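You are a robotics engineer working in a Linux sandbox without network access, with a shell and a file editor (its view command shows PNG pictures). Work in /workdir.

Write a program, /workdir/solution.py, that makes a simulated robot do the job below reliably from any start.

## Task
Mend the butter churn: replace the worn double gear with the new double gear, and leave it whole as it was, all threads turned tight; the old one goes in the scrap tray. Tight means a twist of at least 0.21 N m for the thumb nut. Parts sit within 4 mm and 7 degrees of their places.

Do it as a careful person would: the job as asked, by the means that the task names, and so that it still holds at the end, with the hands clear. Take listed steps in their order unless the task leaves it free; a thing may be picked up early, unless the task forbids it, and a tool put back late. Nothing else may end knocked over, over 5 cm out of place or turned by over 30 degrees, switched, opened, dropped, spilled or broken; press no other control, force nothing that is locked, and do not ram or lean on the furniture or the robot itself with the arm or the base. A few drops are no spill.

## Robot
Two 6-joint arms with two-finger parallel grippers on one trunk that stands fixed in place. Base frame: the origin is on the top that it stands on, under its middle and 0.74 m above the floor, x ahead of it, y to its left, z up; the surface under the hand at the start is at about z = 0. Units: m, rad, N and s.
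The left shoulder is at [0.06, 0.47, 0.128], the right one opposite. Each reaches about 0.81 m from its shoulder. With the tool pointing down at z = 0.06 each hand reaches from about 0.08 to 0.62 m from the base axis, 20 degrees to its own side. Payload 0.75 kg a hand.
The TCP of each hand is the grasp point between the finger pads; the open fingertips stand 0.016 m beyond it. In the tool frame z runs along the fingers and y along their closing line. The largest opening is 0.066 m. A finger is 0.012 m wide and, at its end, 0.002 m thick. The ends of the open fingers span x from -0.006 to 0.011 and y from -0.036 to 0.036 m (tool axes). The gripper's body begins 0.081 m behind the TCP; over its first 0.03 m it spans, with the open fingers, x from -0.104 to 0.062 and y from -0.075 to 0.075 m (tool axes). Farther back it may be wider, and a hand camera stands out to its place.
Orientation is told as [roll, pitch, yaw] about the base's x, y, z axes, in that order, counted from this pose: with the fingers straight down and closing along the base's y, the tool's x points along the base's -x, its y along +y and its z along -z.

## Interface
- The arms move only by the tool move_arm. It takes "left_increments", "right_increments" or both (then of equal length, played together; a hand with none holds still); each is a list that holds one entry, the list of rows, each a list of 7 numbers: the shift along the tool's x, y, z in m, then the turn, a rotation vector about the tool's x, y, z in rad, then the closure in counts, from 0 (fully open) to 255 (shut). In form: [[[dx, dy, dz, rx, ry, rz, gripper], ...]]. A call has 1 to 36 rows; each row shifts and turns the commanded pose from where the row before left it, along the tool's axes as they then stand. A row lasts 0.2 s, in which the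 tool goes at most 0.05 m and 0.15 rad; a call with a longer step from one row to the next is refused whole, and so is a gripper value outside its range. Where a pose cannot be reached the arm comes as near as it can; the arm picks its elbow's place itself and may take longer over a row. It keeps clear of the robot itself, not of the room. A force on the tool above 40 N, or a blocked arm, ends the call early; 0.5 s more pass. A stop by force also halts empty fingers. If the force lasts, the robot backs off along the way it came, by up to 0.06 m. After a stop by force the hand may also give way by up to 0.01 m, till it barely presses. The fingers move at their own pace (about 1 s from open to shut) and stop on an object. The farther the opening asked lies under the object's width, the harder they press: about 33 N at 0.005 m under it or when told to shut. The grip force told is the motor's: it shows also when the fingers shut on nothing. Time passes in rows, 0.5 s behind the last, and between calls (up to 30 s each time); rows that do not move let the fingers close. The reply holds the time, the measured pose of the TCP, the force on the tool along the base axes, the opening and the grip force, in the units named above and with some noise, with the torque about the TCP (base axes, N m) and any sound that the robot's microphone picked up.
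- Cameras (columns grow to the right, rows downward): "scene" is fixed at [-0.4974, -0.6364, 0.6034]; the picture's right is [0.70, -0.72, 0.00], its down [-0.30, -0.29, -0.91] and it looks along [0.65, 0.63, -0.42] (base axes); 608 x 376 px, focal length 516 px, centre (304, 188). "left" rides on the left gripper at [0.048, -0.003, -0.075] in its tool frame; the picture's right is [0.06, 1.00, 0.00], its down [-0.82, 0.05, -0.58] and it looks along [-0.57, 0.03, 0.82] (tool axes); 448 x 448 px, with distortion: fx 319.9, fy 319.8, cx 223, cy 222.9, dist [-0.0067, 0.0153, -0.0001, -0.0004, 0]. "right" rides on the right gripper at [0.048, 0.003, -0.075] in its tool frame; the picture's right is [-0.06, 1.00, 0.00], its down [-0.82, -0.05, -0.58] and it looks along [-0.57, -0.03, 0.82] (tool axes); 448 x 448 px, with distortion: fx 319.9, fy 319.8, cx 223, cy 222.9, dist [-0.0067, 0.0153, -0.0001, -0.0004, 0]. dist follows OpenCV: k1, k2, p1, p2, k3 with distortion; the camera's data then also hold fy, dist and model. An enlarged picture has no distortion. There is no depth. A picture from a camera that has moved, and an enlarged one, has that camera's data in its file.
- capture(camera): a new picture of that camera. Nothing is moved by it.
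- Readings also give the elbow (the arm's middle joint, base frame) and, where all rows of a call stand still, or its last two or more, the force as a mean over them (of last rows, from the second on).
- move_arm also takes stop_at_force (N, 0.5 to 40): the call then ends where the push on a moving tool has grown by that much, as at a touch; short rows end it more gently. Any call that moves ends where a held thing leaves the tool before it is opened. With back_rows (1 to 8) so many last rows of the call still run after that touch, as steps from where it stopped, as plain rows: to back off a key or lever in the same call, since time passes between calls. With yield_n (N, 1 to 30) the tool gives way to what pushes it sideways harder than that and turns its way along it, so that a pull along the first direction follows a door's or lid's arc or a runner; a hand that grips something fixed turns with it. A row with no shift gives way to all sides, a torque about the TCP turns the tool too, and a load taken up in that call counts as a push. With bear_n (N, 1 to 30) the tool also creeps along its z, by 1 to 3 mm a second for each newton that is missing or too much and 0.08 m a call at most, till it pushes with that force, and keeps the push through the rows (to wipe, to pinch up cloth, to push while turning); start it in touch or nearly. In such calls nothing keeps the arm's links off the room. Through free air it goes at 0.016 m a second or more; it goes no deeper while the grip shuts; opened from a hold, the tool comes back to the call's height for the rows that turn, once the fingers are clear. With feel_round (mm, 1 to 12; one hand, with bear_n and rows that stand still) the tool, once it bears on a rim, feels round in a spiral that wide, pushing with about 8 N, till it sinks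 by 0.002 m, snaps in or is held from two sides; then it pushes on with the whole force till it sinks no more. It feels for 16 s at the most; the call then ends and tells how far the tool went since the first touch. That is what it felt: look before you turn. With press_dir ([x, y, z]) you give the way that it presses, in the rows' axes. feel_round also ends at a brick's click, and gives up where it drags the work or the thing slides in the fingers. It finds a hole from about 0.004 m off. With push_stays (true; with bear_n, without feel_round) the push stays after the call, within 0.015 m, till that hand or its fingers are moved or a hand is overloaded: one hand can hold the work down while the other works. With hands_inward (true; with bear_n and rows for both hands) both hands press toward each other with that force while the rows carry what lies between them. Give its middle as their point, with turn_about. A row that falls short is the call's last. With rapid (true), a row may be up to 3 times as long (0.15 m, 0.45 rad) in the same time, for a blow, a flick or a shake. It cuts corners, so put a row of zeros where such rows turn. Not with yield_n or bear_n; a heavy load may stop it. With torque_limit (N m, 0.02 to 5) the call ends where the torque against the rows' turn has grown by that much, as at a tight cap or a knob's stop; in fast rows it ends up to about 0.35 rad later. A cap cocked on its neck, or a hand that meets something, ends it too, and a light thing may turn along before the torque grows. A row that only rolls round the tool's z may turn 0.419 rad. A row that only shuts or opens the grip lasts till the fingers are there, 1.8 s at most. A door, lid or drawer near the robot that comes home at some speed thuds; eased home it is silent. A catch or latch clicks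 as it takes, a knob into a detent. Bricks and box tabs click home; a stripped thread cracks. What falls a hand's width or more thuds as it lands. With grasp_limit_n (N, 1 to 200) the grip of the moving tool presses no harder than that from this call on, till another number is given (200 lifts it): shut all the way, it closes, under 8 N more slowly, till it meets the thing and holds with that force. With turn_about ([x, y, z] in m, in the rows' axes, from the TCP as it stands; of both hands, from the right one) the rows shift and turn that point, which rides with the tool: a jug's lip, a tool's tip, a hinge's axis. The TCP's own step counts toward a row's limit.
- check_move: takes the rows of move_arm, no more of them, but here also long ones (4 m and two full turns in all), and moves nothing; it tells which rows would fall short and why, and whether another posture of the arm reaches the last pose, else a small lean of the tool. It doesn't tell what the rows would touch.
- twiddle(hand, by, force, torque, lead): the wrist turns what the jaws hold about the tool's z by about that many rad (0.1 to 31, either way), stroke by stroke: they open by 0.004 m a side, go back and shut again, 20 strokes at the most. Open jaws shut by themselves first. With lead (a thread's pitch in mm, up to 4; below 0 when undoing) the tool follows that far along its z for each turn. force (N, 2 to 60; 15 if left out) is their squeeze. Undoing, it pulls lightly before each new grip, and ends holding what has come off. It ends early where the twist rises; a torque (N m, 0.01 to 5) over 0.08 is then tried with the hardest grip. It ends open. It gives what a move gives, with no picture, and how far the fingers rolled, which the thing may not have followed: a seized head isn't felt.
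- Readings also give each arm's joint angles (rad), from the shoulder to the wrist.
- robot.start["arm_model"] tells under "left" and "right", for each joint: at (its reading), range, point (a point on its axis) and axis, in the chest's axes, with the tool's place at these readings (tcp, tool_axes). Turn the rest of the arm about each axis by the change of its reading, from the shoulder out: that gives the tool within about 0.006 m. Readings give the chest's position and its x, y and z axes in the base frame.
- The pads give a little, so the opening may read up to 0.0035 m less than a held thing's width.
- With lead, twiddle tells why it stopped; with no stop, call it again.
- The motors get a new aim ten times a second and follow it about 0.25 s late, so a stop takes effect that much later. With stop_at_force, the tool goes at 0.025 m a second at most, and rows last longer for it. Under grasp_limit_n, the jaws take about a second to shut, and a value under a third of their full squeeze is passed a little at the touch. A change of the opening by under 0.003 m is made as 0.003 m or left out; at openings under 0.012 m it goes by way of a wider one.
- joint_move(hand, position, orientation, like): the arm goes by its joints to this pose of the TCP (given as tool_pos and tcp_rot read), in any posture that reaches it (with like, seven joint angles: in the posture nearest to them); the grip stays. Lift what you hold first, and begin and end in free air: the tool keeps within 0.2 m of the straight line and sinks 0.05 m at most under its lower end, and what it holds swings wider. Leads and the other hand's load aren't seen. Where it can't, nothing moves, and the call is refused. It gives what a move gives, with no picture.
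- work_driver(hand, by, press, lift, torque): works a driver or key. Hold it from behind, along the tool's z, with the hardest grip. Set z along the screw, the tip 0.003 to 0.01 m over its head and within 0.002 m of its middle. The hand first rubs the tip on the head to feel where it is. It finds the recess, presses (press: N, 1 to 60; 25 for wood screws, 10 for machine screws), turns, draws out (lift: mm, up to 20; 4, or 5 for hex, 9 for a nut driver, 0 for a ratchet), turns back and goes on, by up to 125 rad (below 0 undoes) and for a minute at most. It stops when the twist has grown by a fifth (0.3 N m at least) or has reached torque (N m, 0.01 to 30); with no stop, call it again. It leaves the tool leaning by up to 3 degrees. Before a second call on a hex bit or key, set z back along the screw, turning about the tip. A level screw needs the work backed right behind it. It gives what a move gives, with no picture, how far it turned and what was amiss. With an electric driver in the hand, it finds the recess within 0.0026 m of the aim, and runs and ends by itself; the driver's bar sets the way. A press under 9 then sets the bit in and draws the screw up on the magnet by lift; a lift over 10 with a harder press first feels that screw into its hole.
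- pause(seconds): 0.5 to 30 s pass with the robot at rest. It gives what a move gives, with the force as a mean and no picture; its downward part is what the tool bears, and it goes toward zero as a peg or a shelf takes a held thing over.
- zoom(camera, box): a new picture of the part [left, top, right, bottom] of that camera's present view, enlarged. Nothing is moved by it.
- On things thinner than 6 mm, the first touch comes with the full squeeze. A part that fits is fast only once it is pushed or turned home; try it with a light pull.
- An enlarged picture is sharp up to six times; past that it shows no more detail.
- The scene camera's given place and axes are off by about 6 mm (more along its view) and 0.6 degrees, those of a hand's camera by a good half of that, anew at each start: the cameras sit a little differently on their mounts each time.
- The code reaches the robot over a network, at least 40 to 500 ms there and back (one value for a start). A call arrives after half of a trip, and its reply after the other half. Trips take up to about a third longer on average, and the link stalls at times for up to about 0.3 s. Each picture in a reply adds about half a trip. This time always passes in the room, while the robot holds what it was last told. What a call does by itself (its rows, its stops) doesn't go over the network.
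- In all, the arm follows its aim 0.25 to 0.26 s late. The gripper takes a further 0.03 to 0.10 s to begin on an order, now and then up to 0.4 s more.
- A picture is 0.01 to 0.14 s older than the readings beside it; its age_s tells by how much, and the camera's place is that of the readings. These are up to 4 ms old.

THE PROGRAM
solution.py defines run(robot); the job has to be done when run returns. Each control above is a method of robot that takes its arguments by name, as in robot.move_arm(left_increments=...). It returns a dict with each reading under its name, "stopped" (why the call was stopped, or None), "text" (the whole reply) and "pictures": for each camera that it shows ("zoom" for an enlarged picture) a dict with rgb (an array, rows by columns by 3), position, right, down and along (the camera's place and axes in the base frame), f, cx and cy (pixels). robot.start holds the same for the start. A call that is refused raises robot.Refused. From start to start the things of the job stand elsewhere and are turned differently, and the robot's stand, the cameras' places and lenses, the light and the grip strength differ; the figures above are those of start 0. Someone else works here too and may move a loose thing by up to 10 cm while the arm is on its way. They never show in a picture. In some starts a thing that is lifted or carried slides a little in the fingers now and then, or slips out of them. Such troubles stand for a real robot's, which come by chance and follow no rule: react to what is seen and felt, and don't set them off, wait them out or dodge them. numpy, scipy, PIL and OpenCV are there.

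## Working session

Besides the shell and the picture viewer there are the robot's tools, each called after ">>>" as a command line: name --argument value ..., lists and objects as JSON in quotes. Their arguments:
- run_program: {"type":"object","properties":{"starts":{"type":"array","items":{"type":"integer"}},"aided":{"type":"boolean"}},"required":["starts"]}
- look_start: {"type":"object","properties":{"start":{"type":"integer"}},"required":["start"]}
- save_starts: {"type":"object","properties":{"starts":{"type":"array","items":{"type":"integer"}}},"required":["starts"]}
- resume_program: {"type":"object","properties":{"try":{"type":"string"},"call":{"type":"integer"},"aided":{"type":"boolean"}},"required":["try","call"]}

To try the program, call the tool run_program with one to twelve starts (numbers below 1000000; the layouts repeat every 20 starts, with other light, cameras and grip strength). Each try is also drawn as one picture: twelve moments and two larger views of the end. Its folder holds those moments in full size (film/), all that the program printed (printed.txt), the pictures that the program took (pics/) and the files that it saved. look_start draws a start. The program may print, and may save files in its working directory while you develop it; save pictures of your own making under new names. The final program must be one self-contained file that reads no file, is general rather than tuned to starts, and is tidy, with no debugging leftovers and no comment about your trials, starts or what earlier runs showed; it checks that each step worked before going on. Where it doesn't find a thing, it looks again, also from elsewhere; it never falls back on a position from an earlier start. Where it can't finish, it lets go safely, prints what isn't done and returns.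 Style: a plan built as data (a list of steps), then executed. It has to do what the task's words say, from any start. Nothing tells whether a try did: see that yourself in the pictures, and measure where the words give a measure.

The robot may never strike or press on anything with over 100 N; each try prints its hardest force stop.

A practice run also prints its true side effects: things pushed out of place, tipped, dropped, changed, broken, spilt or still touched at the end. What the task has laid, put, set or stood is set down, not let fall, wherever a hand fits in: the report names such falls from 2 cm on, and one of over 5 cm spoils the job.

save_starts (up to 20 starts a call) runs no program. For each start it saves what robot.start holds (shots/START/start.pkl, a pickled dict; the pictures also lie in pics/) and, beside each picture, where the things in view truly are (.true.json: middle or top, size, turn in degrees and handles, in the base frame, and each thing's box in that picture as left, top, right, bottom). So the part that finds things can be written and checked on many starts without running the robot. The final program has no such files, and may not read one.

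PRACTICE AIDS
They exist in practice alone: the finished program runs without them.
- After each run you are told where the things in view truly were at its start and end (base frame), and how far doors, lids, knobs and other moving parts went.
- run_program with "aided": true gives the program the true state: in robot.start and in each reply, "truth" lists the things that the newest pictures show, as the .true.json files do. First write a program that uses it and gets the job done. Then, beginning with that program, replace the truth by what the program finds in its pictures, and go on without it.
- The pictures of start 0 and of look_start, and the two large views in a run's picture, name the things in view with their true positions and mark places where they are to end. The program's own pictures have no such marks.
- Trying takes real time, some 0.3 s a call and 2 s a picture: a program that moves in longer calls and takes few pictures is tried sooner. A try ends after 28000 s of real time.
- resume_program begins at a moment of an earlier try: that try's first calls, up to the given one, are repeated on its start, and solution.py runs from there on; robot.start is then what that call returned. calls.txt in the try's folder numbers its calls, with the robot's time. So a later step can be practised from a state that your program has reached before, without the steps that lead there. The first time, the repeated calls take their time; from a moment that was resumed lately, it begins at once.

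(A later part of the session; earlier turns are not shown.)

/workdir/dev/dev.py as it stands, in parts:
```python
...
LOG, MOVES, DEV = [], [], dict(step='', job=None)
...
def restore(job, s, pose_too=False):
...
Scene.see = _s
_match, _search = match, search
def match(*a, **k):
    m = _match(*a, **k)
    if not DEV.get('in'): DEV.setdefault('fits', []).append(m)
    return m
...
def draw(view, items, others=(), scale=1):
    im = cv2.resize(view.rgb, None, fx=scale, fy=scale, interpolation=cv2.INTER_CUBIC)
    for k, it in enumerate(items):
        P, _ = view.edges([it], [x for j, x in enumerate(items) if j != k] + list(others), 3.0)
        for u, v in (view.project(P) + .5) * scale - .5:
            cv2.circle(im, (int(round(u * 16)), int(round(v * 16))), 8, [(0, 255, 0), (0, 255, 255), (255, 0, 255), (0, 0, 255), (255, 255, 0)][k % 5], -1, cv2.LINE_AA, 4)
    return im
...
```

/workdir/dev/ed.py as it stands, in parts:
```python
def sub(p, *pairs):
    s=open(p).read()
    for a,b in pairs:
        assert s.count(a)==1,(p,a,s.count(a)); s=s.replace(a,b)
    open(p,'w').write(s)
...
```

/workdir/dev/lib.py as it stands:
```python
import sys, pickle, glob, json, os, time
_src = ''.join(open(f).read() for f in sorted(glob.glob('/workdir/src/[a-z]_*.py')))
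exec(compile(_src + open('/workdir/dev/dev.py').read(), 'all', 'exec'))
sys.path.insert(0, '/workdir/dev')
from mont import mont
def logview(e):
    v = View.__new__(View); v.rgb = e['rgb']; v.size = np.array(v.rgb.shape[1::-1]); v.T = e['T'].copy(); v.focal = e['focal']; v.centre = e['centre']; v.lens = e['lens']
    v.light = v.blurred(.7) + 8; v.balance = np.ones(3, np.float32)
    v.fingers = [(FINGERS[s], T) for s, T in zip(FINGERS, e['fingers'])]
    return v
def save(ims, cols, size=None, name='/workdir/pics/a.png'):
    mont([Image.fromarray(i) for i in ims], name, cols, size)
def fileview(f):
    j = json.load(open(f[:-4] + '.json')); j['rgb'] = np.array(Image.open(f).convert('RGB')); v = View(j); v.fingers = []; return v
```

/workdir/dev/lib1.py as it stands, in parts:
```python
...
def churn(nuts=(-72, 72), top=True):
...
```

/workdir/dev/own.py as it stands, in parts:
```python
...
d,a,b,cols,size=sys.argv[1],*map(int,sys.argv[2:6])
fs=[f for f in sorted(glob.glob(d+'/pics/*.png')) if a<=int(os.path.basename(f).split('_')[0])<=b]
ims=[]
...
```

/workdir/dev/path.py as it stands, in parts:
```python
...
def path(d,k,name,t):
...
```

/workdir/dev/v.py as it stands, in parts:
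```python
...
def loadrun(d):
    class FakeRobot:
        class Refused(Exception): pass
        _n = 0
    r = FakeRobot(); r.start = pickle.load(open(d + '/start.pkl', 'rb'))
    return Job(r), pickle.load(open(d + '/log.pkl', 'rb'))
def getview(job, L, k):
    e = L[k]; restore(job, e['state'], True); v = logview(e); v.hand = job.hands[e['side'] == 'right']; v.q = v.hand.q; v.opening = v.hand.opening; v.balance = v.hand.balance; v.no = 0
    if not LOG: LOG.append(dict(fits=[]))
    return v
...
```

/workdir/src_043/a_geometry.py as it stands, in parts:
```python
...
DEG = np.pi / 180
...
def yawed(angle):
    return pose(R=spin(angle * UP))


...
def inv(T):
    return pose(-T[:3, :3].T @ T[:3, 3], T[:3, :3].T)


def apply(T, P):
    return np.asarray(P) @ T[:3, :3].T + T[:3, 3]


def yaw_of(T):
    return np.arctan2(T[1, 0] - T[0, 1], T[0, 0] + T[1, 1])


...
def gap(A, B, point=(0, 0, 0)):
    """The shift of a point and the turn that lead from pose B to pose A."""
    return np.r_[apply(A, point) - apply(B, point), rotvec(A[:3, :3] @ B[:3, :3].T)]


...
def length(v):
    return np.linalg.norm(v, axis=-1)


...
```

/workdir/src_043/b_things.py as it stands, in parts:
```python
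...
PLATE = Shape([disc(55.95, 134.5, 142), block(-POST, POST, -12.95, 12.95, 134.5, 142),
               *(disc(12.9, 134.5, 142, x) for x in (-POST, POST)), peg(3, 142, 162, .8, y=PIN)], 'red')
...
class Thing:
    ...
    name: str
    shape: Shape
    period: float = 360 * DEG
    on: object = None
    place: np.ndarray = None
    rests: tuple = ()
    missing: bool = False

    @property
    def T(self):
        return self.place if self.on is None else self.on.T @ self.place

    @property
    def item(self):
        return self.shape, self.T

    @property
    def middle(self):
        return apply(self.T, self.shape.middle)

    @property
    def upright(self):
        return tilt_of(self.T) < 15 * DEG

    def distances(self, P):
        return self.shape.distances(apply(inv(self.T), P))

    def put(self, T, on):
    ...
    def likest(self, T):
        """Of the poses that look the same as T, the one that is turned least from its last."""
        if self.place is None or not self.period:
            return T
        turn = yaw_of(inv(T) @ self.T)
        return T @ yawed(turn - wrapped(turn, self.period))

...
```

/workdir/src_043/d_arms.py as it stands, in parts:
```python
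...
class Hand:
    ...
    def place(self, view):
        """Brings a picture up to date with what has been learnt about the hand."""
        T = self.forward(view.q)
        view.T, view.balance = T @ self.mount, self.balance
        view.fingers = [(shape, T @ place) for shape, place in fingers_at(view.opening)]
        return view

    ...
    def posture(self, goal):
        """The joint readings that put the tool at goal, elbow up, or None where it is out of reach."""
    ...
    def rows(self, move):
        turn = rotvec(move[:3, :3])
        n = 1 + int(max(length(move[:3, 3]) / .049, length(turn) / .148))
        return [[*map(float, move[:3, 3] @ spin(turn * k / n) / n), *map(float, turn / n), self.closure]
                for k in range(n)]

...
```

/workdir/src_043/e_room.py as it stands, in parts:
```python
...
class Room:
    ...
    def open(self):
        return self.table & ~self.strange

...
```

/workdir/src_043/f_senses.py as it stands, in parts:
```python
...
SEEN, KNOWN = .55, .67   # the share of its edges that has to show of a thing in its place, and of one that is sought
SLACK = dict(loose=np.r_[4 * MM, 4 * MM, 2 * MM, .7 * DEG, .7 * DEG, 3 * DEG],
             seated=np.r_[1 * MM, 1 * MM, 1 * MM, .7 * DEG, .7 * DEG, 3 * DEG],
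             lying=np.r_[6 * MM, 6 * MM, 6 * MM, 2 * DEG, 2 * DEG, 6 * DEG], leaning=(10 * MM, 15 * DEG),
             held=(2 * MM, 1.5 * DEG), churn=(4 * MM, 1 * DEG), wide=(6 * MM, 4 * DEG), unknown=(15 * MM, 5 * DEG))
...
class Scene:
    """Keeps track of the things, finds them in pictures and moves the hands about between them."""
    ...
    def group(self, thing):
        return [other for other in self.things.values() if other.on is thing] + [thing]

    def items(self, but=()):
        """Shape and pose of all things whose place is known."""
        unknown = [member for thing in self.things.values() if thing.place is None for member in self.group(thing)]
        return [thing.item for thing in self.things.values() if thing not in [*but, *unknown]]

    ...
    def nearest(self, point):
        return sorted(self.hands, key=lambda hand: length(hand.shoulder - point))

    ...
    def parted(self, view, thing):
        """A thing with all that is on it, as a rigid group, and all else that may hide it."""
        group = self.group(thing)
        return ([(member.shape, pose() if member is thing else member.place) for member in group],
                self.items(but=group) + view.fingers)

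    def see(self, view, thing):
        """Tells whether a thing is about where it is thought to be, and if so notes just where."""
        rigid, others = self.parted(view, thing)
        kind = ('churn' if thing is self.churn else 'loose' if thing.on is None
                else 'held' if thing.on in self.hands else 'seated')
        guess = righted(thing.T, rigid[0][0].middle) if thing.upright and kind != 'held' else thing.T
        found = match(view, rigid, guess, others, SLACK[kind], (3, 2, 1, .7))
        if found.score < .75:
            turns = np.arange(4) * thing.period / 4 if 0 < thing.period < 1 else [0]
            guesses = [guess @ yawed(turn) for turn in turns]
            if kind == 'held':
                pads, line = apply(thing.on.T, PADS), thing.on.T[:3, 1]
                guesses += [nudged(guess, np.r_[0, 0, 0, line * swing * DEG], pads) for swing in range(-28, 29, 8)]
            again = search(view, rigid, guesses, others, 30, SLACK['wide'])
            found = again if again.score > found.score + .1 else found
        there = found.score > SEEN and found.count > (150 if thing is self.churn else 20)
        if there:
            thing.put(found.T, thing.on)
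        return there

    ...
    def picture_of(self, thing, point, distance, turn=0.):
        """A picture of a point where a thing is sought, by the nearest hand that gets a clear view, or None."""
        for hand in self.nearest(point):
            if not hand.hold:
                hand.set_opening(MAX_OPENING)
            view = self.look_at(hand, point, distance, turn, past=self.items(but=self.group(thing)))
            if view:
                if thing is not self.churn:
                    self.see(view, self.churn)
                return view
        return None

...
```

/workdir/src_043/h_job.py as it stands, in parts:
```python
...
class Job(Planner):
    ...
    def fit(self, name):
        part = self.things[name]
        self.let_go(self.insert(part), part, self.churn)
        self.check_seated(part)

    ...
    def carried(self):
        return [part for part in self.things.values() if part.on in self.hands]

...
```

```bash
cd /workdir && cat > dev/mont.py <<'E'
from PIL import Image
def mont(ims, name, cols, size=None):
    if size: ims = [i.resize((size, round(size * i.height / i.width)), Image.LANCZOS) for i in ims]
    w, h = max(i.width for i in ims), max(i.height for i in ims)
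    out = Image.new('RGB', (w * cols, h * -(-len(ims) // cols)))
    for k, i in enumerate(ims): out.paste(i, (k % cols * w, k // cols * h))
    out.save(name)
E
cat > dev/t31.py <<'E'
"""replays pictures of the unlogged run 043 with the calibration of the logged run 044"""
exec(open('/workdir/dev/v.py').read().split("if __name__")[0])
job,L=loadrun('runs/044_start211'); nominal={h.side:h.mount.copy() for h in job.hands}
restore(job,L[72]['state'],True); hand=job.hands[1]; LOG.append(dict(fits=[]))
def load(n,opening):
    v=fileview('runs/043_start211/pics/%03d_right.png'%n); T=v.T@inv(nominal['right'])
    b=hand.bias.copy(); hand.bias[:]=0; q=hand.posture(T); hand.bias=b
    hand.q,hand.opening=q,opening; v.hand,v.q,v.opening,v.no=hand,q,opening,0
    return hand.place(v)
th=job.things; ims=[]
def show(v): ims.append(draw(v,[m.item for m in job.group(job.churn)+job.group(hand)[:-1]],v.fingers,2))
cg=th['crank gear']; held=L[70]['state']['things']['crank gear'][1]; keep=cg.place.copy()
cg.on,cg.place=hand,held
for n in (390,393):
    v=load(n,.017); [job.see(v,t) for t in (cg,job.churn,th['new gear'])]
cg.on,cg.place=job.churn,keep
v=load(409,.031); job.see(v,job.churn); job.see(v,cg); show(v)
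br=th['bridge']; br.on,br.place=hand,L[73]['state']['things']['bridge'][1]
for n in (419,455,491):
    v=load(n,.0353); job.see(v,br); job.see(v,job.churn)
    if n==419: show(v)
job.see(v,th['new gear']); job.see(v,job.churn); show(v)
save(ims,3,600)
E
python3 dev/t31.py | cut -c1-200
```

```text
  see[0] crank gear True 0.84/484 change [-0.57 -1.19 -2.   -0.49  0.03  0.4 ] tilt 0.5 z 177.3
  see[0] churn True 0.81/487 change [ 0.56 -1.07  0.25 -0.11  0.01 -0.73] tilt 0.2 z -0.6
  see[0] new gear True 0.80/358 change [ 0.07  0.01  0.01  0.16 -0.14 -0.15] place [-0.05 -0.6   0.9   0.46  0.5  72.31]
  see[0] crank gear True 0.85/484 change [ 0.01  0.02 -0.05 -0.03 -0.05  0.  ] tilt 0.9 z 167.0
  see[0] churn True 0.82/535 change [-0.01  0.07  0.23 -0.1   0.13  0.06] tilt 0.4 z -0.3
  see[0] new gear True 0.83/417 change [ 0.01  0.03 -0.12 -0.   -0.01 -0.02] place [-0.08 -0.6   0.78  0.46  0.49 72.29]
  see[0] churn True 0.68/698 0.61/710 change [-0.98 -2.39 -0.14  1.15 -0.41  0.54] tilt 0.9 z -0.5
  see[0] crank gear True 0.86/411 change [-0.02 -0.41 -0.21 -0.93  0.11  0.09] place [ 0.32  0.54  0.94 -0.12 -0.77  0.09]
  see[0] bridge True 0.87/317 change [-0.34  1.18 -0.89  0.54  0.54 -0.03] tilt 0.5 z 198.7
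  see[0] churn False 0.51/225 0.49/264 change [0. 0. 0. 0. 0. 0.] tilt 0.9 z -0.5
  see[0] bridge True 0.86/309 change [-0.02 -1.84 -0.5   0.46  0.07 -0.21] tilt 1.1 z 197.5
  see[0] churn True 0.55/221 0.44/216 change [ 1.37  0.69 -0.35  0.27  1.65  0.69] tilt 1.9 z -0.8
  see[0] bridge True 0.87/312 change [-0.1   0.12  0.37 -0.77  0.16  0.11] tilt 1.4 z 199.1
  see[0] churn False 0.53/217 0.45/226 change [0. 0. 0. 0. 0. 0.] tilt 1.9 z -0.8
  see[0] new gear True 0.40/112 0.79/231 change [-0.53  0.38 -0.27 -0.89 -2.02 27.82] place [ -0.47  -1.11   0.49   0.55  -1.83 100.11]
  see[0] churn True 0.82/330 change [ 0.01 -0.01  0.22 -0.04  0.2   0.12] tilt 2.0 z -0.5
```

View /workdir/pics/a.png

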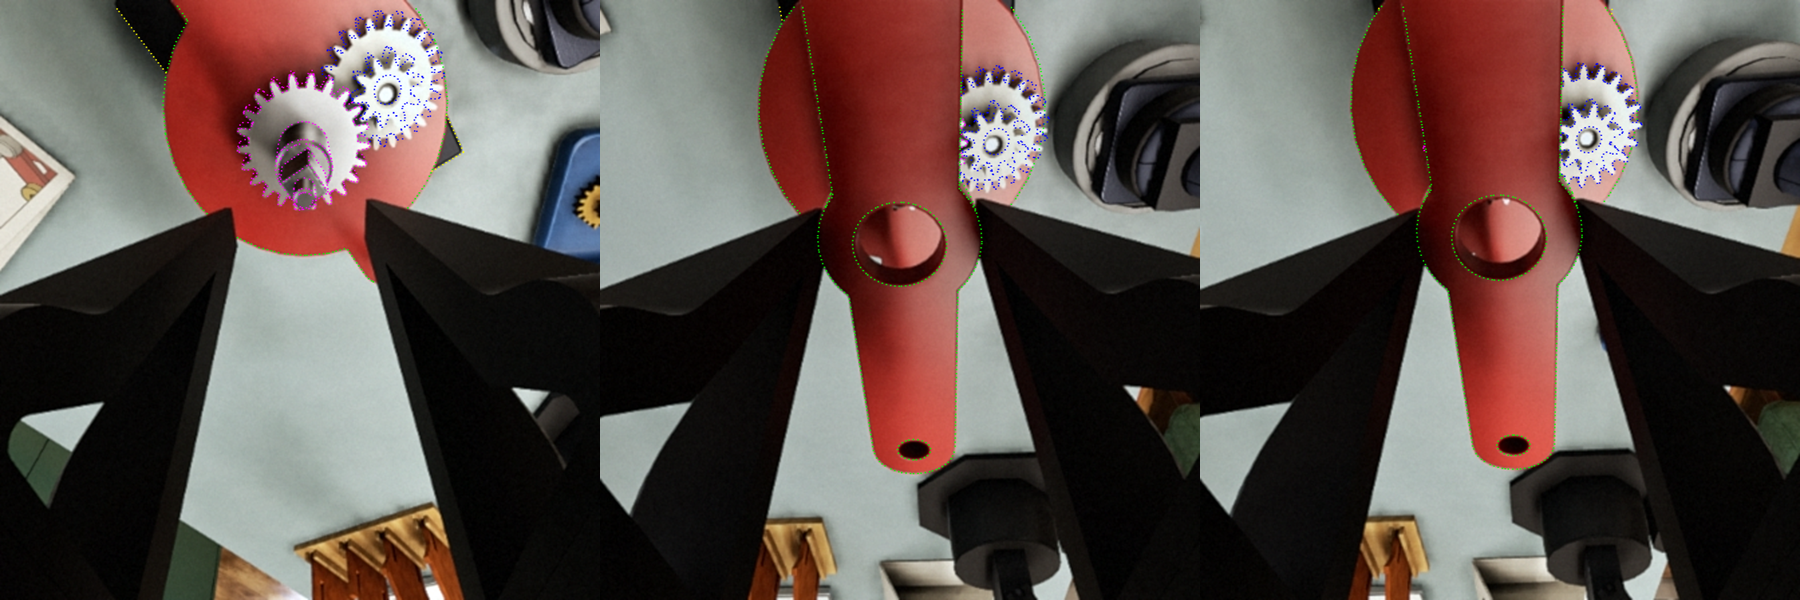

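```bash
cd /workdir && python3 - <<'E'
exec(open('dev/ed.py').read())
sub('src/b_things.py',
('''    def distances(self, P):
        return self.shape.distances(apply(inv(self.T), P))
''','''    @property
    def turns(self):
        """The turns to try where its teeth may stand in any way."""
        return np.arange(4) * self.period / 4 if 0 < self.period < 1 else [0]

    def distances(self, P):
        return self.shape.distances(apply(inv(self.T), P))
'''))
sub('src/f_senses.py',
('''    def see(self, view, thing):
        """Tells whether a thing is about where it is thought to be, and if so notes just where."""
        rigid, others''','''    def note_turns(self, view):
        """Notes how the gears on the churn stand, for they are turned along when another part is eased in."""
        for gear in [thing for thing in self.group(self.churn) if len(thing.turns) > 1]:
            rigid, others = self.parted(view, gear)
            found = max((match(view, rigid, gear.T @ yawed(turn), others, SLACK['seated'], (3, 2, 1, .7))
                         for turn in gear.turns), key=lambda fit: fit.evidence)
            if found.score > KNOWN and found.count > 100:
                gear.place = gear.place @ yawed(yaw_of(inv(gear.T) @ gear.likest(found.T)))

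    def see(self, view, thing):
        """Tells whether a thing is about where it is thought to be, and if so notes just where."""
        if thing is self.churn:
            self.note_turns(view)
        rigid, others'''),
('''            turns = np.arange(4) * thing.period / 4 if 0 < thing.period < 1 else [0]
            guesses = [guess @ yawed(turn) for turn in turns]
''','''            guesses = [guess @ yawed(turn) for turn in thing.turns]
'''),
('''by the nearest hand that gets a clear view, or None."""
        for hand in self.nearest(point):''','''by an empty hand if one gets a clear view, or None."""
        for hand in sorted(self.nearest(point), key=lambda hand: hand.hold):'''))
sub('dev/dev.py',("_match, _search = match, search\n","""_nt = Scene.note_turns
def _n(self, view):
    before = {t: t.place.copy() for t in self.group(self.churn) if len(t.turns) > 1}; _nt(self, view); DEV['fits'] = []
    for t, P in before.items():
        d = yaw_of(inv(P) @ t.place) / DEG
        if abs(d) > 2.5 and not DEV.get('quiet'): print('  turned', t.name, '%.1f' % d)
Scene.note_turns = _n
_match, _search = match, search
"""))
E
python3 dev/t31.py | cut -c1-170
cat > dev/t32.py <<'E'
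"""all logged sightings of the churn, with and without note_turns; turn errors against the truth"""
exec(open('/workdir/dev/v.py').read().split("if __name__")[0])
def one(d):
    job,L=loadrun(d); DEV['quiet']=True; rows=[]; cpu=0
    for k,e in enumerate(L):
        if not any(n=='churn' and ok for n,_,ok in e['fits']) or e['tag']=='look_round' or k%2: continue
        res=[]
        for on in (0,1):
            v=getview(job,L,k); Scene.note_turns=_n if on else lambda s,v: None
            for p in job.carried(): job.see(v,p)
            before={t:t.place.copy() for t in job.group(job.churn) if len(t.turns)>1}
            t0=time.process_time(); ok=job.see(v,job.churn); dt=time.process_time()-t0
            res.append((ok,DEV['fits'][0].score,job.churn.T.copy(),dt))
        ch={t.name:round(yaw_of(inv(P)@t.place)/DEG,1) for t,P in before.items()}
        rows.append((k,e['tag'],res[0][1],res[1][1],res[1][0],length(gap(res[0][2],res[1][2],PLATE.middle)[:3])*1e3,ch,res[1][3]-res[0][3]))
    s=np.array([r[2:4] for r in rows])
    print(d[-12:],len(rows),'mean %.3f -> %.3f min %.2f -> %.2f'%(*s.mean(0),*s.min(0)),'lost',sum(not r[4] for r in rows),'cpu+%.2f'%np.mean([r[7] for r in rows]),
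          [(r[0],r[1][:12],'%.2f>%.2f'%r[2:4],'%.1fmm'%r[5],{a[:3]:float(b) for a,b in r[6].items() if abs(b)>3}) for r in rows if r[3]<r[2]-.02 or any(abs(x)>3 for x in r[6].values())][:4],flush=True)
from multiprocessing import Pool
Pool(2).map(one,sys.argv[1:],1)
E
time OMP_NUM_THREADS=1 python3 dev/t32.py runs/042_* runs/040_start1{21,22,23,30,31,37} | cut -c1-420
```

```text
  see[0] crank gear True 0.84/484 change [-0.57 -1.19 -2.   -0.49  0.03  0.4 ] tilt 0.5 z 177.3
  see[0] churn True 0.81/489 change [ 0.6  -0.89  0.39 -0.22  0.28 -0.17] tilt 0.5 z -0.4
  see[0] new gear True 0.79/353 change [ 0.04  0.18 -0.33  0.28 -0.43  0.15] place [-0.22 -0.62  0.56  0.78  0.41 71.77]
  see[0] crank gear True 0.85/484 change [ 0.01  0.02 -0.05 -0.03 -0.05  0.  ] tilt 0.9 z 167.0
  see[0] churn True 0.82/533 change [ 0.    0.01  0.24 -0.17  0.13 -0.01] tilt 0.7 z -0.2
  see[0] new gear True 0.83/416 change [-0.02  0.04 -0.09  0.05  0.02  0.01] place [-0.26 -0.64  0.47  0.8   0.47 71.79]
  turned new gear -7.0
  see[0] churn True 0.68/708 0.56/677 change [-0.61 -1.95 -1.07  1.45 -0.92 -0.7 ] tilt 1.1 z -1.2
  see[0] crank gear True 0.85/407 change [-0.41 -0.9   0.35 -1.05  0.38  0.83] place [ 0.81  0.16  1.51 -0.4  -0.88  0.83]
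  see[0] bridge True 0.87/317 change [-0.34  1.18 -0.89  0.54  0.54 -0.03] tilt 0.5 z 198.7
  see[0] churn True 0.83/366 change [ 0.24  0.18  0.77 -0.77  0.63  0.26] tilt 0.3 z -0.5
  see[0] bridge True 0.86/309 change [-0.02 -1.84 -0.5   0.46  0.07 -0.21] tilt 1.1 z 197.5
  see[0] churn True 0.82/322 change [ 0.07 -0.06  0.13 -0.07  0.28  0.32] tilt 0.5 z -0.4
  see[0] bridge True 0.87/312 change [-0.1   0.12  0.37 -0.77  0.16  0.11] tilt 1.4 z 199.1
  see[0] churn True 0.83/335 change [-0.02 -0.04  0.18 -0.12  0.1   0.11] tilt 0.6 z -0.2
  see[0] new gear True 0.78/236 change [ 0.1  -0.15 -0.03 -0.59 -0.23 -0.12] place [-0.11 -0.54  0.44  0.62 -0.15 64.89]
  see[0] churn True 0.82/335 change [-0.01  0.02  0.08  0.18  0.04  0.05] tilt 0.7 z -0.1
042_start145 35 mean 0.827 -> 0.827 min 0.66 -> 0.66 lost 0 cpu+0.13 []
042_start146 38 mean 0.811 -> 0.813 min 0.68 -> 0.69 lost 0 cpu+0.15 [(76, 'fit new gear', '0.78>0.82', '0.0mm', {'sma': -6.8})]
042_start147 28 mean 0.833 -> 0.834 min 0.70 -> 0.75 lost 0 cpu+0.10 [(84, 'screw_on sec', '0.82>0.79', '0.1mm', {}), (116, 'fit cap', '0.70>0.77', '0.2mm', {'new': -4.0})]
042_start148 28 mean 0.853 -> 0.851 min 0.71 -> 0.73 lost 0 cpu+0.12 [(46, 'unscrew seco', '0.87>0.84', '0.1mm', {})]
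042_start152 29 mean 0.870 -> 0.870 min 0.80 -> 0.80 lost 0 cpu+0.11 []
042_start149 36 mean 0.799 -> 0.798 min 0.66 -> 0.65 lost 0 cpu+0.12 []
042_start153 36 mean 0.817 -> 0.816 min 0.74 -> 0.73 lost 0 cpu+0.15 [(96, 'screw_on fir', '0.81>0.79', '0.3mm', {})]
042_start154 28 mean 0.809 -> 0.808 min 0.69 -> 0.69 lost 0 cpu+0.13 []
042_start159 33 mean 0.882 -> 0.881 min 0.75 -> 0.75 lost 0 cpu+0.10 [(72, 'fit new gear', '0.90>0.88', '0.0mm', {}), (122, 'fit cap', '0.81>0.79', '0.0mm', {})]
042_start158 36 mean 0.743 -> 0.743 min 0.63 -> 0.63 lost 0 cpu+0.14 [(68, 'fit new gear', '0.86>0.83', '0.1mm', {}), (70, 'fit new gear', '0.66>0.73', '0.2mm', {'sma': -4.6}), (104, 'fit collar', '0.73>0.71', '0.0mm', {})]
040_start121 37 mean 0.798 -> 0.798 min 0.69 -> 0.70 lost 0 cpu+0.12 [(72, 'fit new gear', '0.76>0.73', '0.1mm', {'sma': -5.3})]
040_start122 28 mean 0.796 -> 0.798 min 0.68 -> 0.68 lost 0 cpu+0.12 [(88, 'screw_on sec', '0.81>0.75', '0.4mm', {})]
040_start123 36 mean 0.842 -> 0.841 min 0.74 -> 0.74 lost 0 cpu+0.12 []
040_start130 36 mean 0.835 -> 0.840 min 0.75 -> 0.76 lost 0 cpu+0.10 []
040_start131 32 mean 0.838 -> 0.836 min 0.71 -> 0.71 lost 0 cpu+0.11 [(38, 'unscrew firs', '0.89>0.81', '0.3mm', {}), (72, 'fit new gear', '0.71>0.71', '0.1mm', {'sma': -7.5})]
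040_start137 36 mean 0.849 -> 0.851 min 0.72 -> 0.71 lost 0 cpu+0.15 []
real	2m17.435s
user	4m21.340s
sys	0m2.560s
```

```bash
cd /workdir && python3 - <<'E'
exec(open('dev/ed.py').read())
sub('src/f_senses.py',
('''            if found.score > KNOWN and found.count > 100:
                gear.place = gear.place @ yawed(yaw_of(inv(gear.T) @ gear.likest(found.T)))
''','''            turn = yaw_of(inv(gear.T) @ gear.likest(found.T))
            if found.score > KNOWN and found.count > 100 and abs(turn) > 3 * DEG:
                gear.place = gear.place @ yawed(turn)
'''))
import glob,os
d='runs/043_start211'
calls=[l.split() for l in open(d+'/calls.txt')]
caps=[c for c in calls if c[3]=='capture']; pics=[os.path.basename(f)[:-4] for f in sorted(glob.glob(d+'/pics/*.png'))][3:]
print(len(caps),len(pics)); m={c[0]:p for c,p in zip(caps,pics)}
print(' '.join('%s@%s%s'%(c[0],c[1],'='+m[c[0]] if c[0] in m else '') for c in calls[365:420]))
E
cat > solution.py <<'E'
def run(robot):
    print([l for l in robot.start['text'].split('\n') if 'chest' not in l and 'truth' not in l])
E
```

```text
196 196
366@832.2 367@834.1 368@839.9 369@840.2=419_right 370@844.9 371@845.3=422_right 372@849.7 373@850.0=424_right 374@854.8 375@855.2=426_right 376@861.8 377@865.2 378@865.6=429_left 379@869.5 380@877.6 381@879.5 382@887.3 383@887.7=435_right 384@889.8 385@892.7 386@894.0 387@895.9 388@896.2=440_right 389@901.6 390@901.9=442_right 391@907.3 392@907.6=444_right 393@916.5 394@916.8=446_right 395@918.5 396@920.6 397@921.8 398@923.1 399@924.4 400@925.7 401@927.5 402@933.5 403@933.8=455_right 404@938.9 405@939.3=458_right 406@942.5 407@942.8=460_right 408@947.2 409@947.6=462_right 410@954.2 411@957.7 412@958.1=465_left 413@966.1 414@971.8 415@978.8 416@979.1=469_right 417@981.2 418@984.3 419@985.5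 420@987.4
```

>>> resume_program --try "043_start211" --call 381 --aided true

```text
start 211: the program ran to its end; ended at 880 s after 0 calls; force stops 0; side effects: churn bridge is still touched; picture: runs/045_start211/film.png
truly, at the start (base frame, m): churn frame middle [0.154, -0.033, 0.096], turned -89.0 degrees; churn jar middle [0.154, -0.033, 0.078], turned -89.0 degrees; churn paddle middle [0.154, -0.033, 0.094], turned -89.0 degrees; gear plate middle [0.154, -0.033, 0.148], turned -89.0 degrees; small gear middle [0.154, -0.033, 0.148], turned -89.0 degrees; new double gear middle [0.173, 0.126, 0.011], turned -125.0 degrees; crank gear middle [0.154, -0.033, 0.183], turned -89.0 degrees; gear bridge middle [0.154, -0.033, 0.16], turned -89.0 degrees; crank collar middle [0.154, -0.033, 0.183], turned -89.0 degrees; churn crank middle [0.159, -0.033, 0.208], turned -89.0 degrees; crank cap middle [0.154, -0.033, 0.211], turned -89.0 degrees; thumb nut middle [0.153, 0.039, 0.186], turned -89.0 degrees; thumb nut middle [0.156, -0.105, 0.186], turned -89.0 degrees; worn double gear middle [0.122, -0.033, 0.153], turned -89.0 degrees; churn scrap top [0.008, 0.164, 0.004], turned -119.0 degrees; window gable middle [0.32, 0.575, 0.073], turned 90.0 degrees
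truly, at the end (base frame, m): churn frame middle [0.155, -0.033, 0.096], turned -89.0 degrees; churn jar middle [0.155, -0.033, 0.078], turned -89.0 degrees; churn paddle middle [0.155, -0.034, 0.095], turned -84.0 degrees; gear plate middle [0.155, -0.034, 0.148], turned -89.0 degrees; small gear middle [0.156, -0.034, 0.148], turned -83.0 degrees; new double gear middle [0.122, -0.034, 0.153], turned -169.0 degrees; crank gear middle [0.155, -0.035, 0.183], turned -89.0 degrees; gear bridge middle [0.292, -0.021, 0.239], turned 9.0 degrees; churn crank middle [0.113, -0.187, 0.021], turned -72.0 degrees; crank cap middle [0.203, -0.296, 0.008], turned -131.0 degrees; thumb nut middle [0.144, 0.293, 0.008], turned -145.0 degrees; thumb nut middle [0.224, -0.247, 0.008], turned 83.0 degrees; worn double gear middle [0.009, 0.163, 0.015], turned -119.0 degrees; churn scrap top [0.008, 0.164, 0.004], turned -119.0 degrees; window gable middle [0.32, 0.575, 0.073], turned 90.0 degrees; door gable middle [0.38, 0.575, 0.073], turned 90.0 degrees
['clock: 879.5', 'left_tool_pos: [0.2597, 0.4731, 0.3622]', 'left_tcp_rot: [-0.005, -0.005, -0.001]', 'left_contact_force: [-0.6, 0.3, -0.7]', 'left_moment: [-0.02, 0.02, 0.0]', 'left_gripper_width: 0.066', 'left_grip_force: 0.1', 'left_joint angles: [-0.023, -0.422, 0.0, 1.522, 0.007, 2.037, -0.021]', 'left_elbow: [-0.008, 0.469, 0.426]', 'right_tool_pos: [0.2919, -0.0273, 0.2655]', 'right_tcp_rot: [-0.003, -0.032, -2.934]', 'right_contact_force: [0.5, 1.6, -0.9]', 'right_moment: [-0.05, 0.04, 0.0]', 'right_gripper_width: 0.0353', 'right_grip_force: 32.7', 'right_joint angles: [1.079, 0.752, 0.0, 0.262, 0.031, 2.143, -2.255]', 'right_elbow: [0.178, -0.251, 0.307]', 'right hand out of reach, approached as far as the arm can: row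 5 (row 5: joint 5 at its end (1 is at the shoulder); short by 0.01 m and 0.0 rad)', "right joints allow a turn about the tool's z of: [5.236, -0.698]"]
```

>>> resume_program --try "043_start211" --call 413 --aided true

```text
start 211: the program ran to its end; ended at 966 s after 0 calls; force stops 0; side effects: churn bridge is still touched; picture: runs/046_start211/film.png
truly, at the start (base frame, m): churn frame middle [0.154, -0.033, 0.096], turned -89.0 degrees; churn jar middle [0.154, -0.033, 0.078], turned -89.0 degrees; churn paddle middle [0.154, -0.033, 0.094], turned -89.0 degrees; gear plate middle [0.154, -0.033, 0.148], turned -89.0 degrees; small gear middle [0.154, -0.033, 0.148], turned -89.0 degrees; new double gear middle [0.173, 0.126, 0.011], turned -125.0 degrees; crank gear middle [0.154, -0.033, 0.183], turned -89.0 degrees; gear bridge middle [0.154, -0.033, 0.16], turned -89.0 degrees; crank collar middle [0.154, -0.033, 0.183], turned -89.0 degrees; churn crank middle [0.159, -0.033, 0.208], turned -89.0 degrees; crank cap middle [0.154, -0.033, 0.211], turned -89.0 degrees; thumb nut middle [0.153, 0.039, 0.186], turned -89.0 degrees; thumb nut middle [0.156, -0.105, 0.186], turned -89.0 degrees; worn double gear middle [0.122, -0.033, 0.153], turned -89.0 degrees; churn scrap top [0.008, 0.164, 0.004], turned -119.0 degrees; window gable middle [0.32, 0.575, 0.073], turned 90.0 degrees
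truly, at the end (base frame, m): churn frame middle [0.155, -0.033, 0.096], turned -89.0 degrees; churn jar middle [0.155, -0.033, 0.078], turned -89.0 degrees; churn paddle middle [0.155, -0.034, 0.095], turned -84.0 degrees; gear plate middle [0.155, -0.034, 0.148], turned -89.0 degrees; small gear middle [0.156, -0.034, 0.148], turned -83.0 degrees; new double gear middle [0.122, -0.034, 0.153], turned -169.0 degrees; crank gear middle [0.155, -0.035, 0.183], turned -89.0 degrees; gear bridge middle [0.254, -0.472, 0.338], turned 177.0 degrees; crank collar middle [0.243, -0.327, 0.005], turned -143.0 degrees; churn crank middle [0.113, -0.187, 0.021], turned -72.0 degrees; crank cap middle [0.203, -0.296, 0.008], turned -131.0 degrees; thumb nut middle [0.144, 0.293, 0.008], turned -145.0 degrees; thumb nut middle [0.224, -0.247, 0.008], turned 83.0 degrees; worn double gear middle [0.009, 0.163, 0.015], turned -119.0 degrees; churn scrap top [0.008, 0.164, 0.004], turned -119.0 degrees; scrap tray middle [0.008, 0.164, 0.011], turned -119.0 degrees
['clock: 966.1', 'left_tool_pos: [0.1821, 0.0048, 0.2765]', 'left_tcp_rot: [0.071, -0.01, 0.271]', 'left_contact_force: [-0.6, 2.5, -1.1]', 'left_moment: [0.0, -0.01, 0.01]', 'left_gripper_width: 0.066', 'left_grip_force: 0.1', 'left_joint angles: [1.318, 0.712, 0.0, 0.298, -0.009, 2.203, 1.583]', 'left_elbow: [0.12, 0.237, 0.316]', 'left hand out of reach, approached as far as the arm can: row 31 (row 31: joint 5 at its end (1 is at the shoulder); short by 0.008 m and 0.017 rad)', 'right_tool_pos: [0.2584, -0.4698, 0.3617]', 'right_tcp_rot: [0.004, 0.0, 0.0]', 'right_contact_force: [0.5, 0.6, -0.7]', 'right_moment: [0.01, -0.05, -0.02]', 'right_gripper_width: 0.0353', 'right_grip_force: 32.7', 'right_joint angles: [-0.003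, -0.426, 0.0, 1.527, 0.003, 2.039, -0.002]', 'right_elbow: [-0.01, -0.47, 0.426]', "left joints allow a turn about the tool's z of: [4.538, -1.396]"]
```

```bash
cd /workdir && cp final_043.py solution.py && cat > dev/ends.py <<'E'
"""usage: ends.py runs... : the hand's last close picture and the end as the scene camera has it"""
import sys,glob,os,cv2,numpy as np
ims=[]
for d in sys.argv[1:]:
    a=cv2.imread(sorted(glob.glob(d+'/pics/*.png'))[-1]); b=cv2.imread(sorted(glob.glob(d+'/film/*.png'))[-1])
    a=cv2.resize(a[:330,40:410],(269,240),interpolation=cv2.INTER_AREA); h,w=b.shape[:2]
    b=cv2.resize(b[int(.3*h):int(.9*h),int(.1*w):int(.62*w)],(331,240),interpolation=cv2.INTER_CUBIC)
    im=np.hstack([a,b]); cv2.putText(im,d.split('start')[-1],(4,20),0,.7,(0,255,255),2); ims.append(im)
while len(ims)%3: ims.append(np.zeros_like(ims[0]))
cv2.imwrite('/workdir/pics/a.png',np.vstack([np.hstack(ims[k:k+3]) for k in range(0,len(ims),3)]))
E
python3 dev/ends.py runs/043_*
```

```text
(no output)
```

View /workdir/pics/a.png

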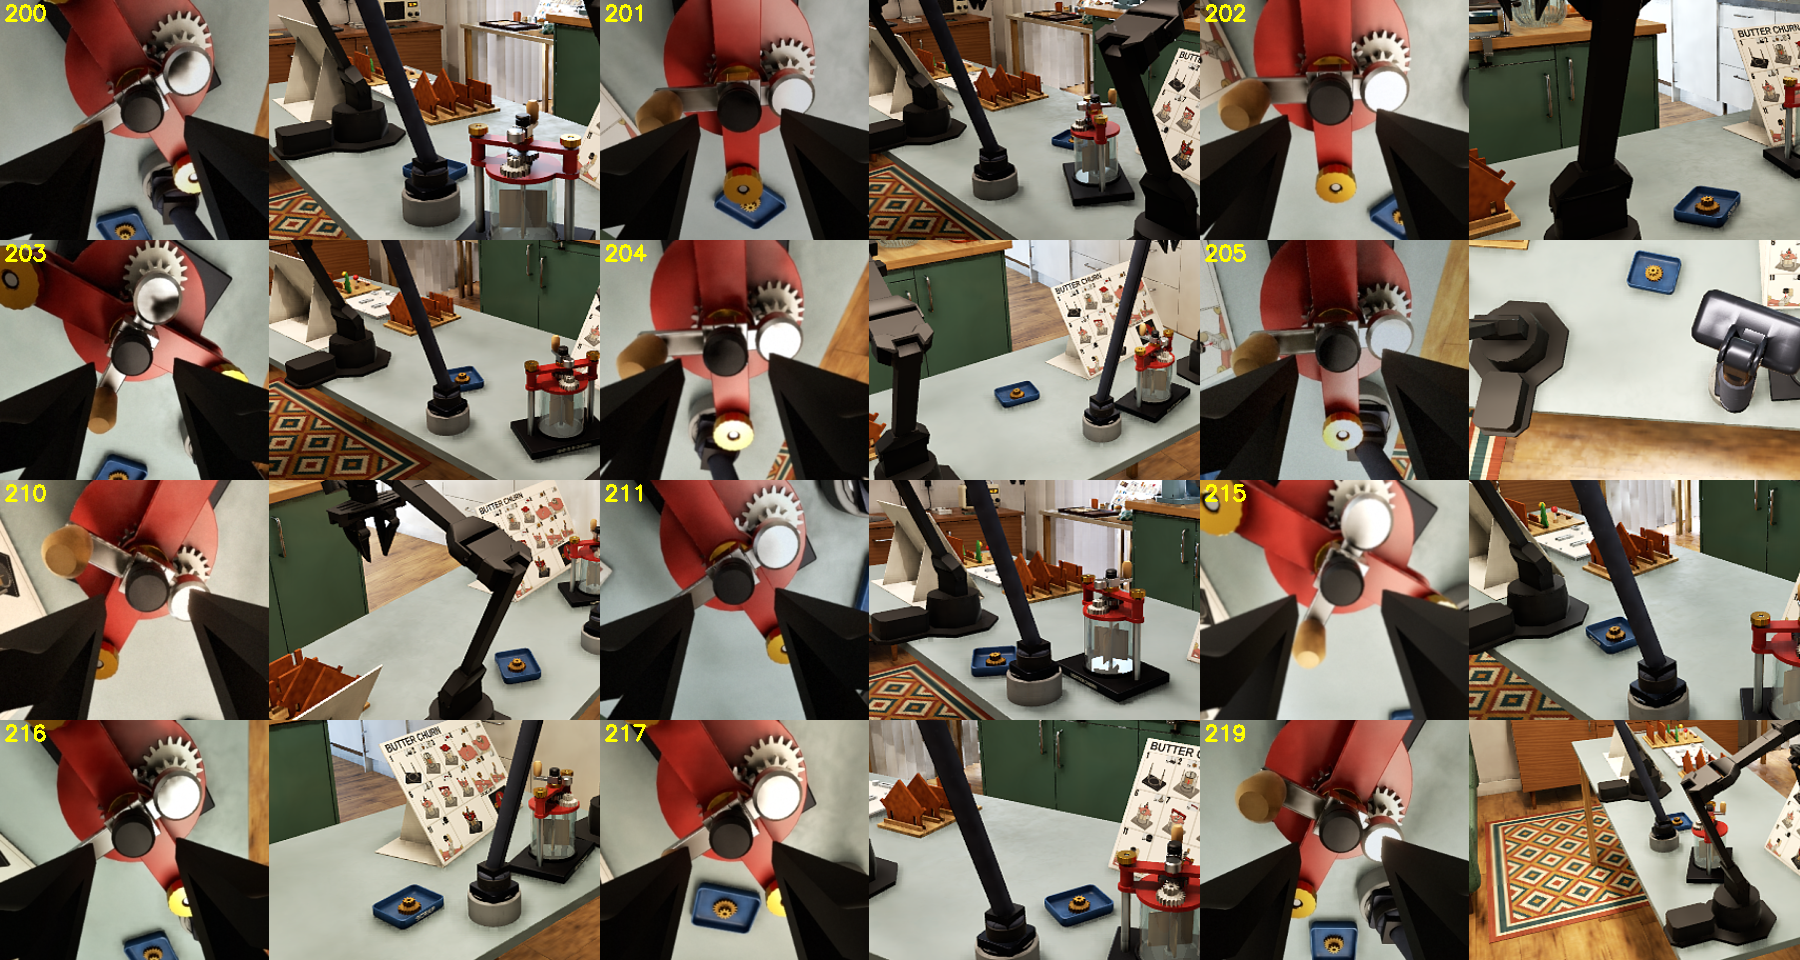

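```bash
cd /workdir && cp -r src src_047 && cat src/[a-z]_*.py > solution.py && python3 -c "import solution; print('ok')" && awk 'length>120' src/*.py; wc -l solution.py; diff final_043.py solution.py; ls runs | tail -20
```

```text
ok
2144 solution.py
348a349,353
>     @property
>     def turns(self):
>         """The turns to try where its teeth may stand in any way."""
>         return np.arange(4) * self.period / 4 if 0 < self.period < 1 else [0]
> 
1346a1352,1361
>     def note_turns(self, view):
>         """Notes how the gears on the churn stand, for they are turned along when another part is eased in."""
>         for gear in [thing for thing in self.group(self.churn) if len(thing.turns) > 1]:
>             rigid, others = self.parted(view, gear)
>             found = max((match(view, rigid, gear.T @ yawed(turn), others, SLACK['seated'], (3, 2, 1, .7))
>                          for turn in gear.turns), key=lambda fit: fit.evidence)
>             turn = yaw_of(inv(gear.T) @ gear.likest(found.T))
>             if found.score > KNOWN and found.count > 100 and abs(turn) > 3 * DEG:
>                 gear.place = gear.place @ yawed(turn)
> 
1348a1364,1365
>         if thing is self.churn:
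>             self.note_turns(view)
1355,1356c1372
<             turns = np.arange(4) * thing.period / 4 if 0 < thing.period < 1 else [0]
<             guesses = [guess @ yawed(turn) for turn in turns]
---
>             guesses = [guess @ yawed(turn) for turn in thing.turns]
1461,1462c1477,1478
<         """A picture of a point where a thing is sought, by the nearest hand that gets a clear view, or None."""
<         for hand in self.nearest(point):
---
>         """A picture of a point where a thing is sought, by an empty hand if one gets a clear view, or None."""
>         for hand in sorted(self.nearest(point), key=lambda hand: hand.hold):
042_start152
042_start153
042_start154
042_start158
042_start159
043_start200
043_start201
043_start202
043_start203
043_start204
043_start205
043_start210
043_start211
043_start215
043_start216
043_start217
043_start219
044_start211
045_start211
046_start211
```

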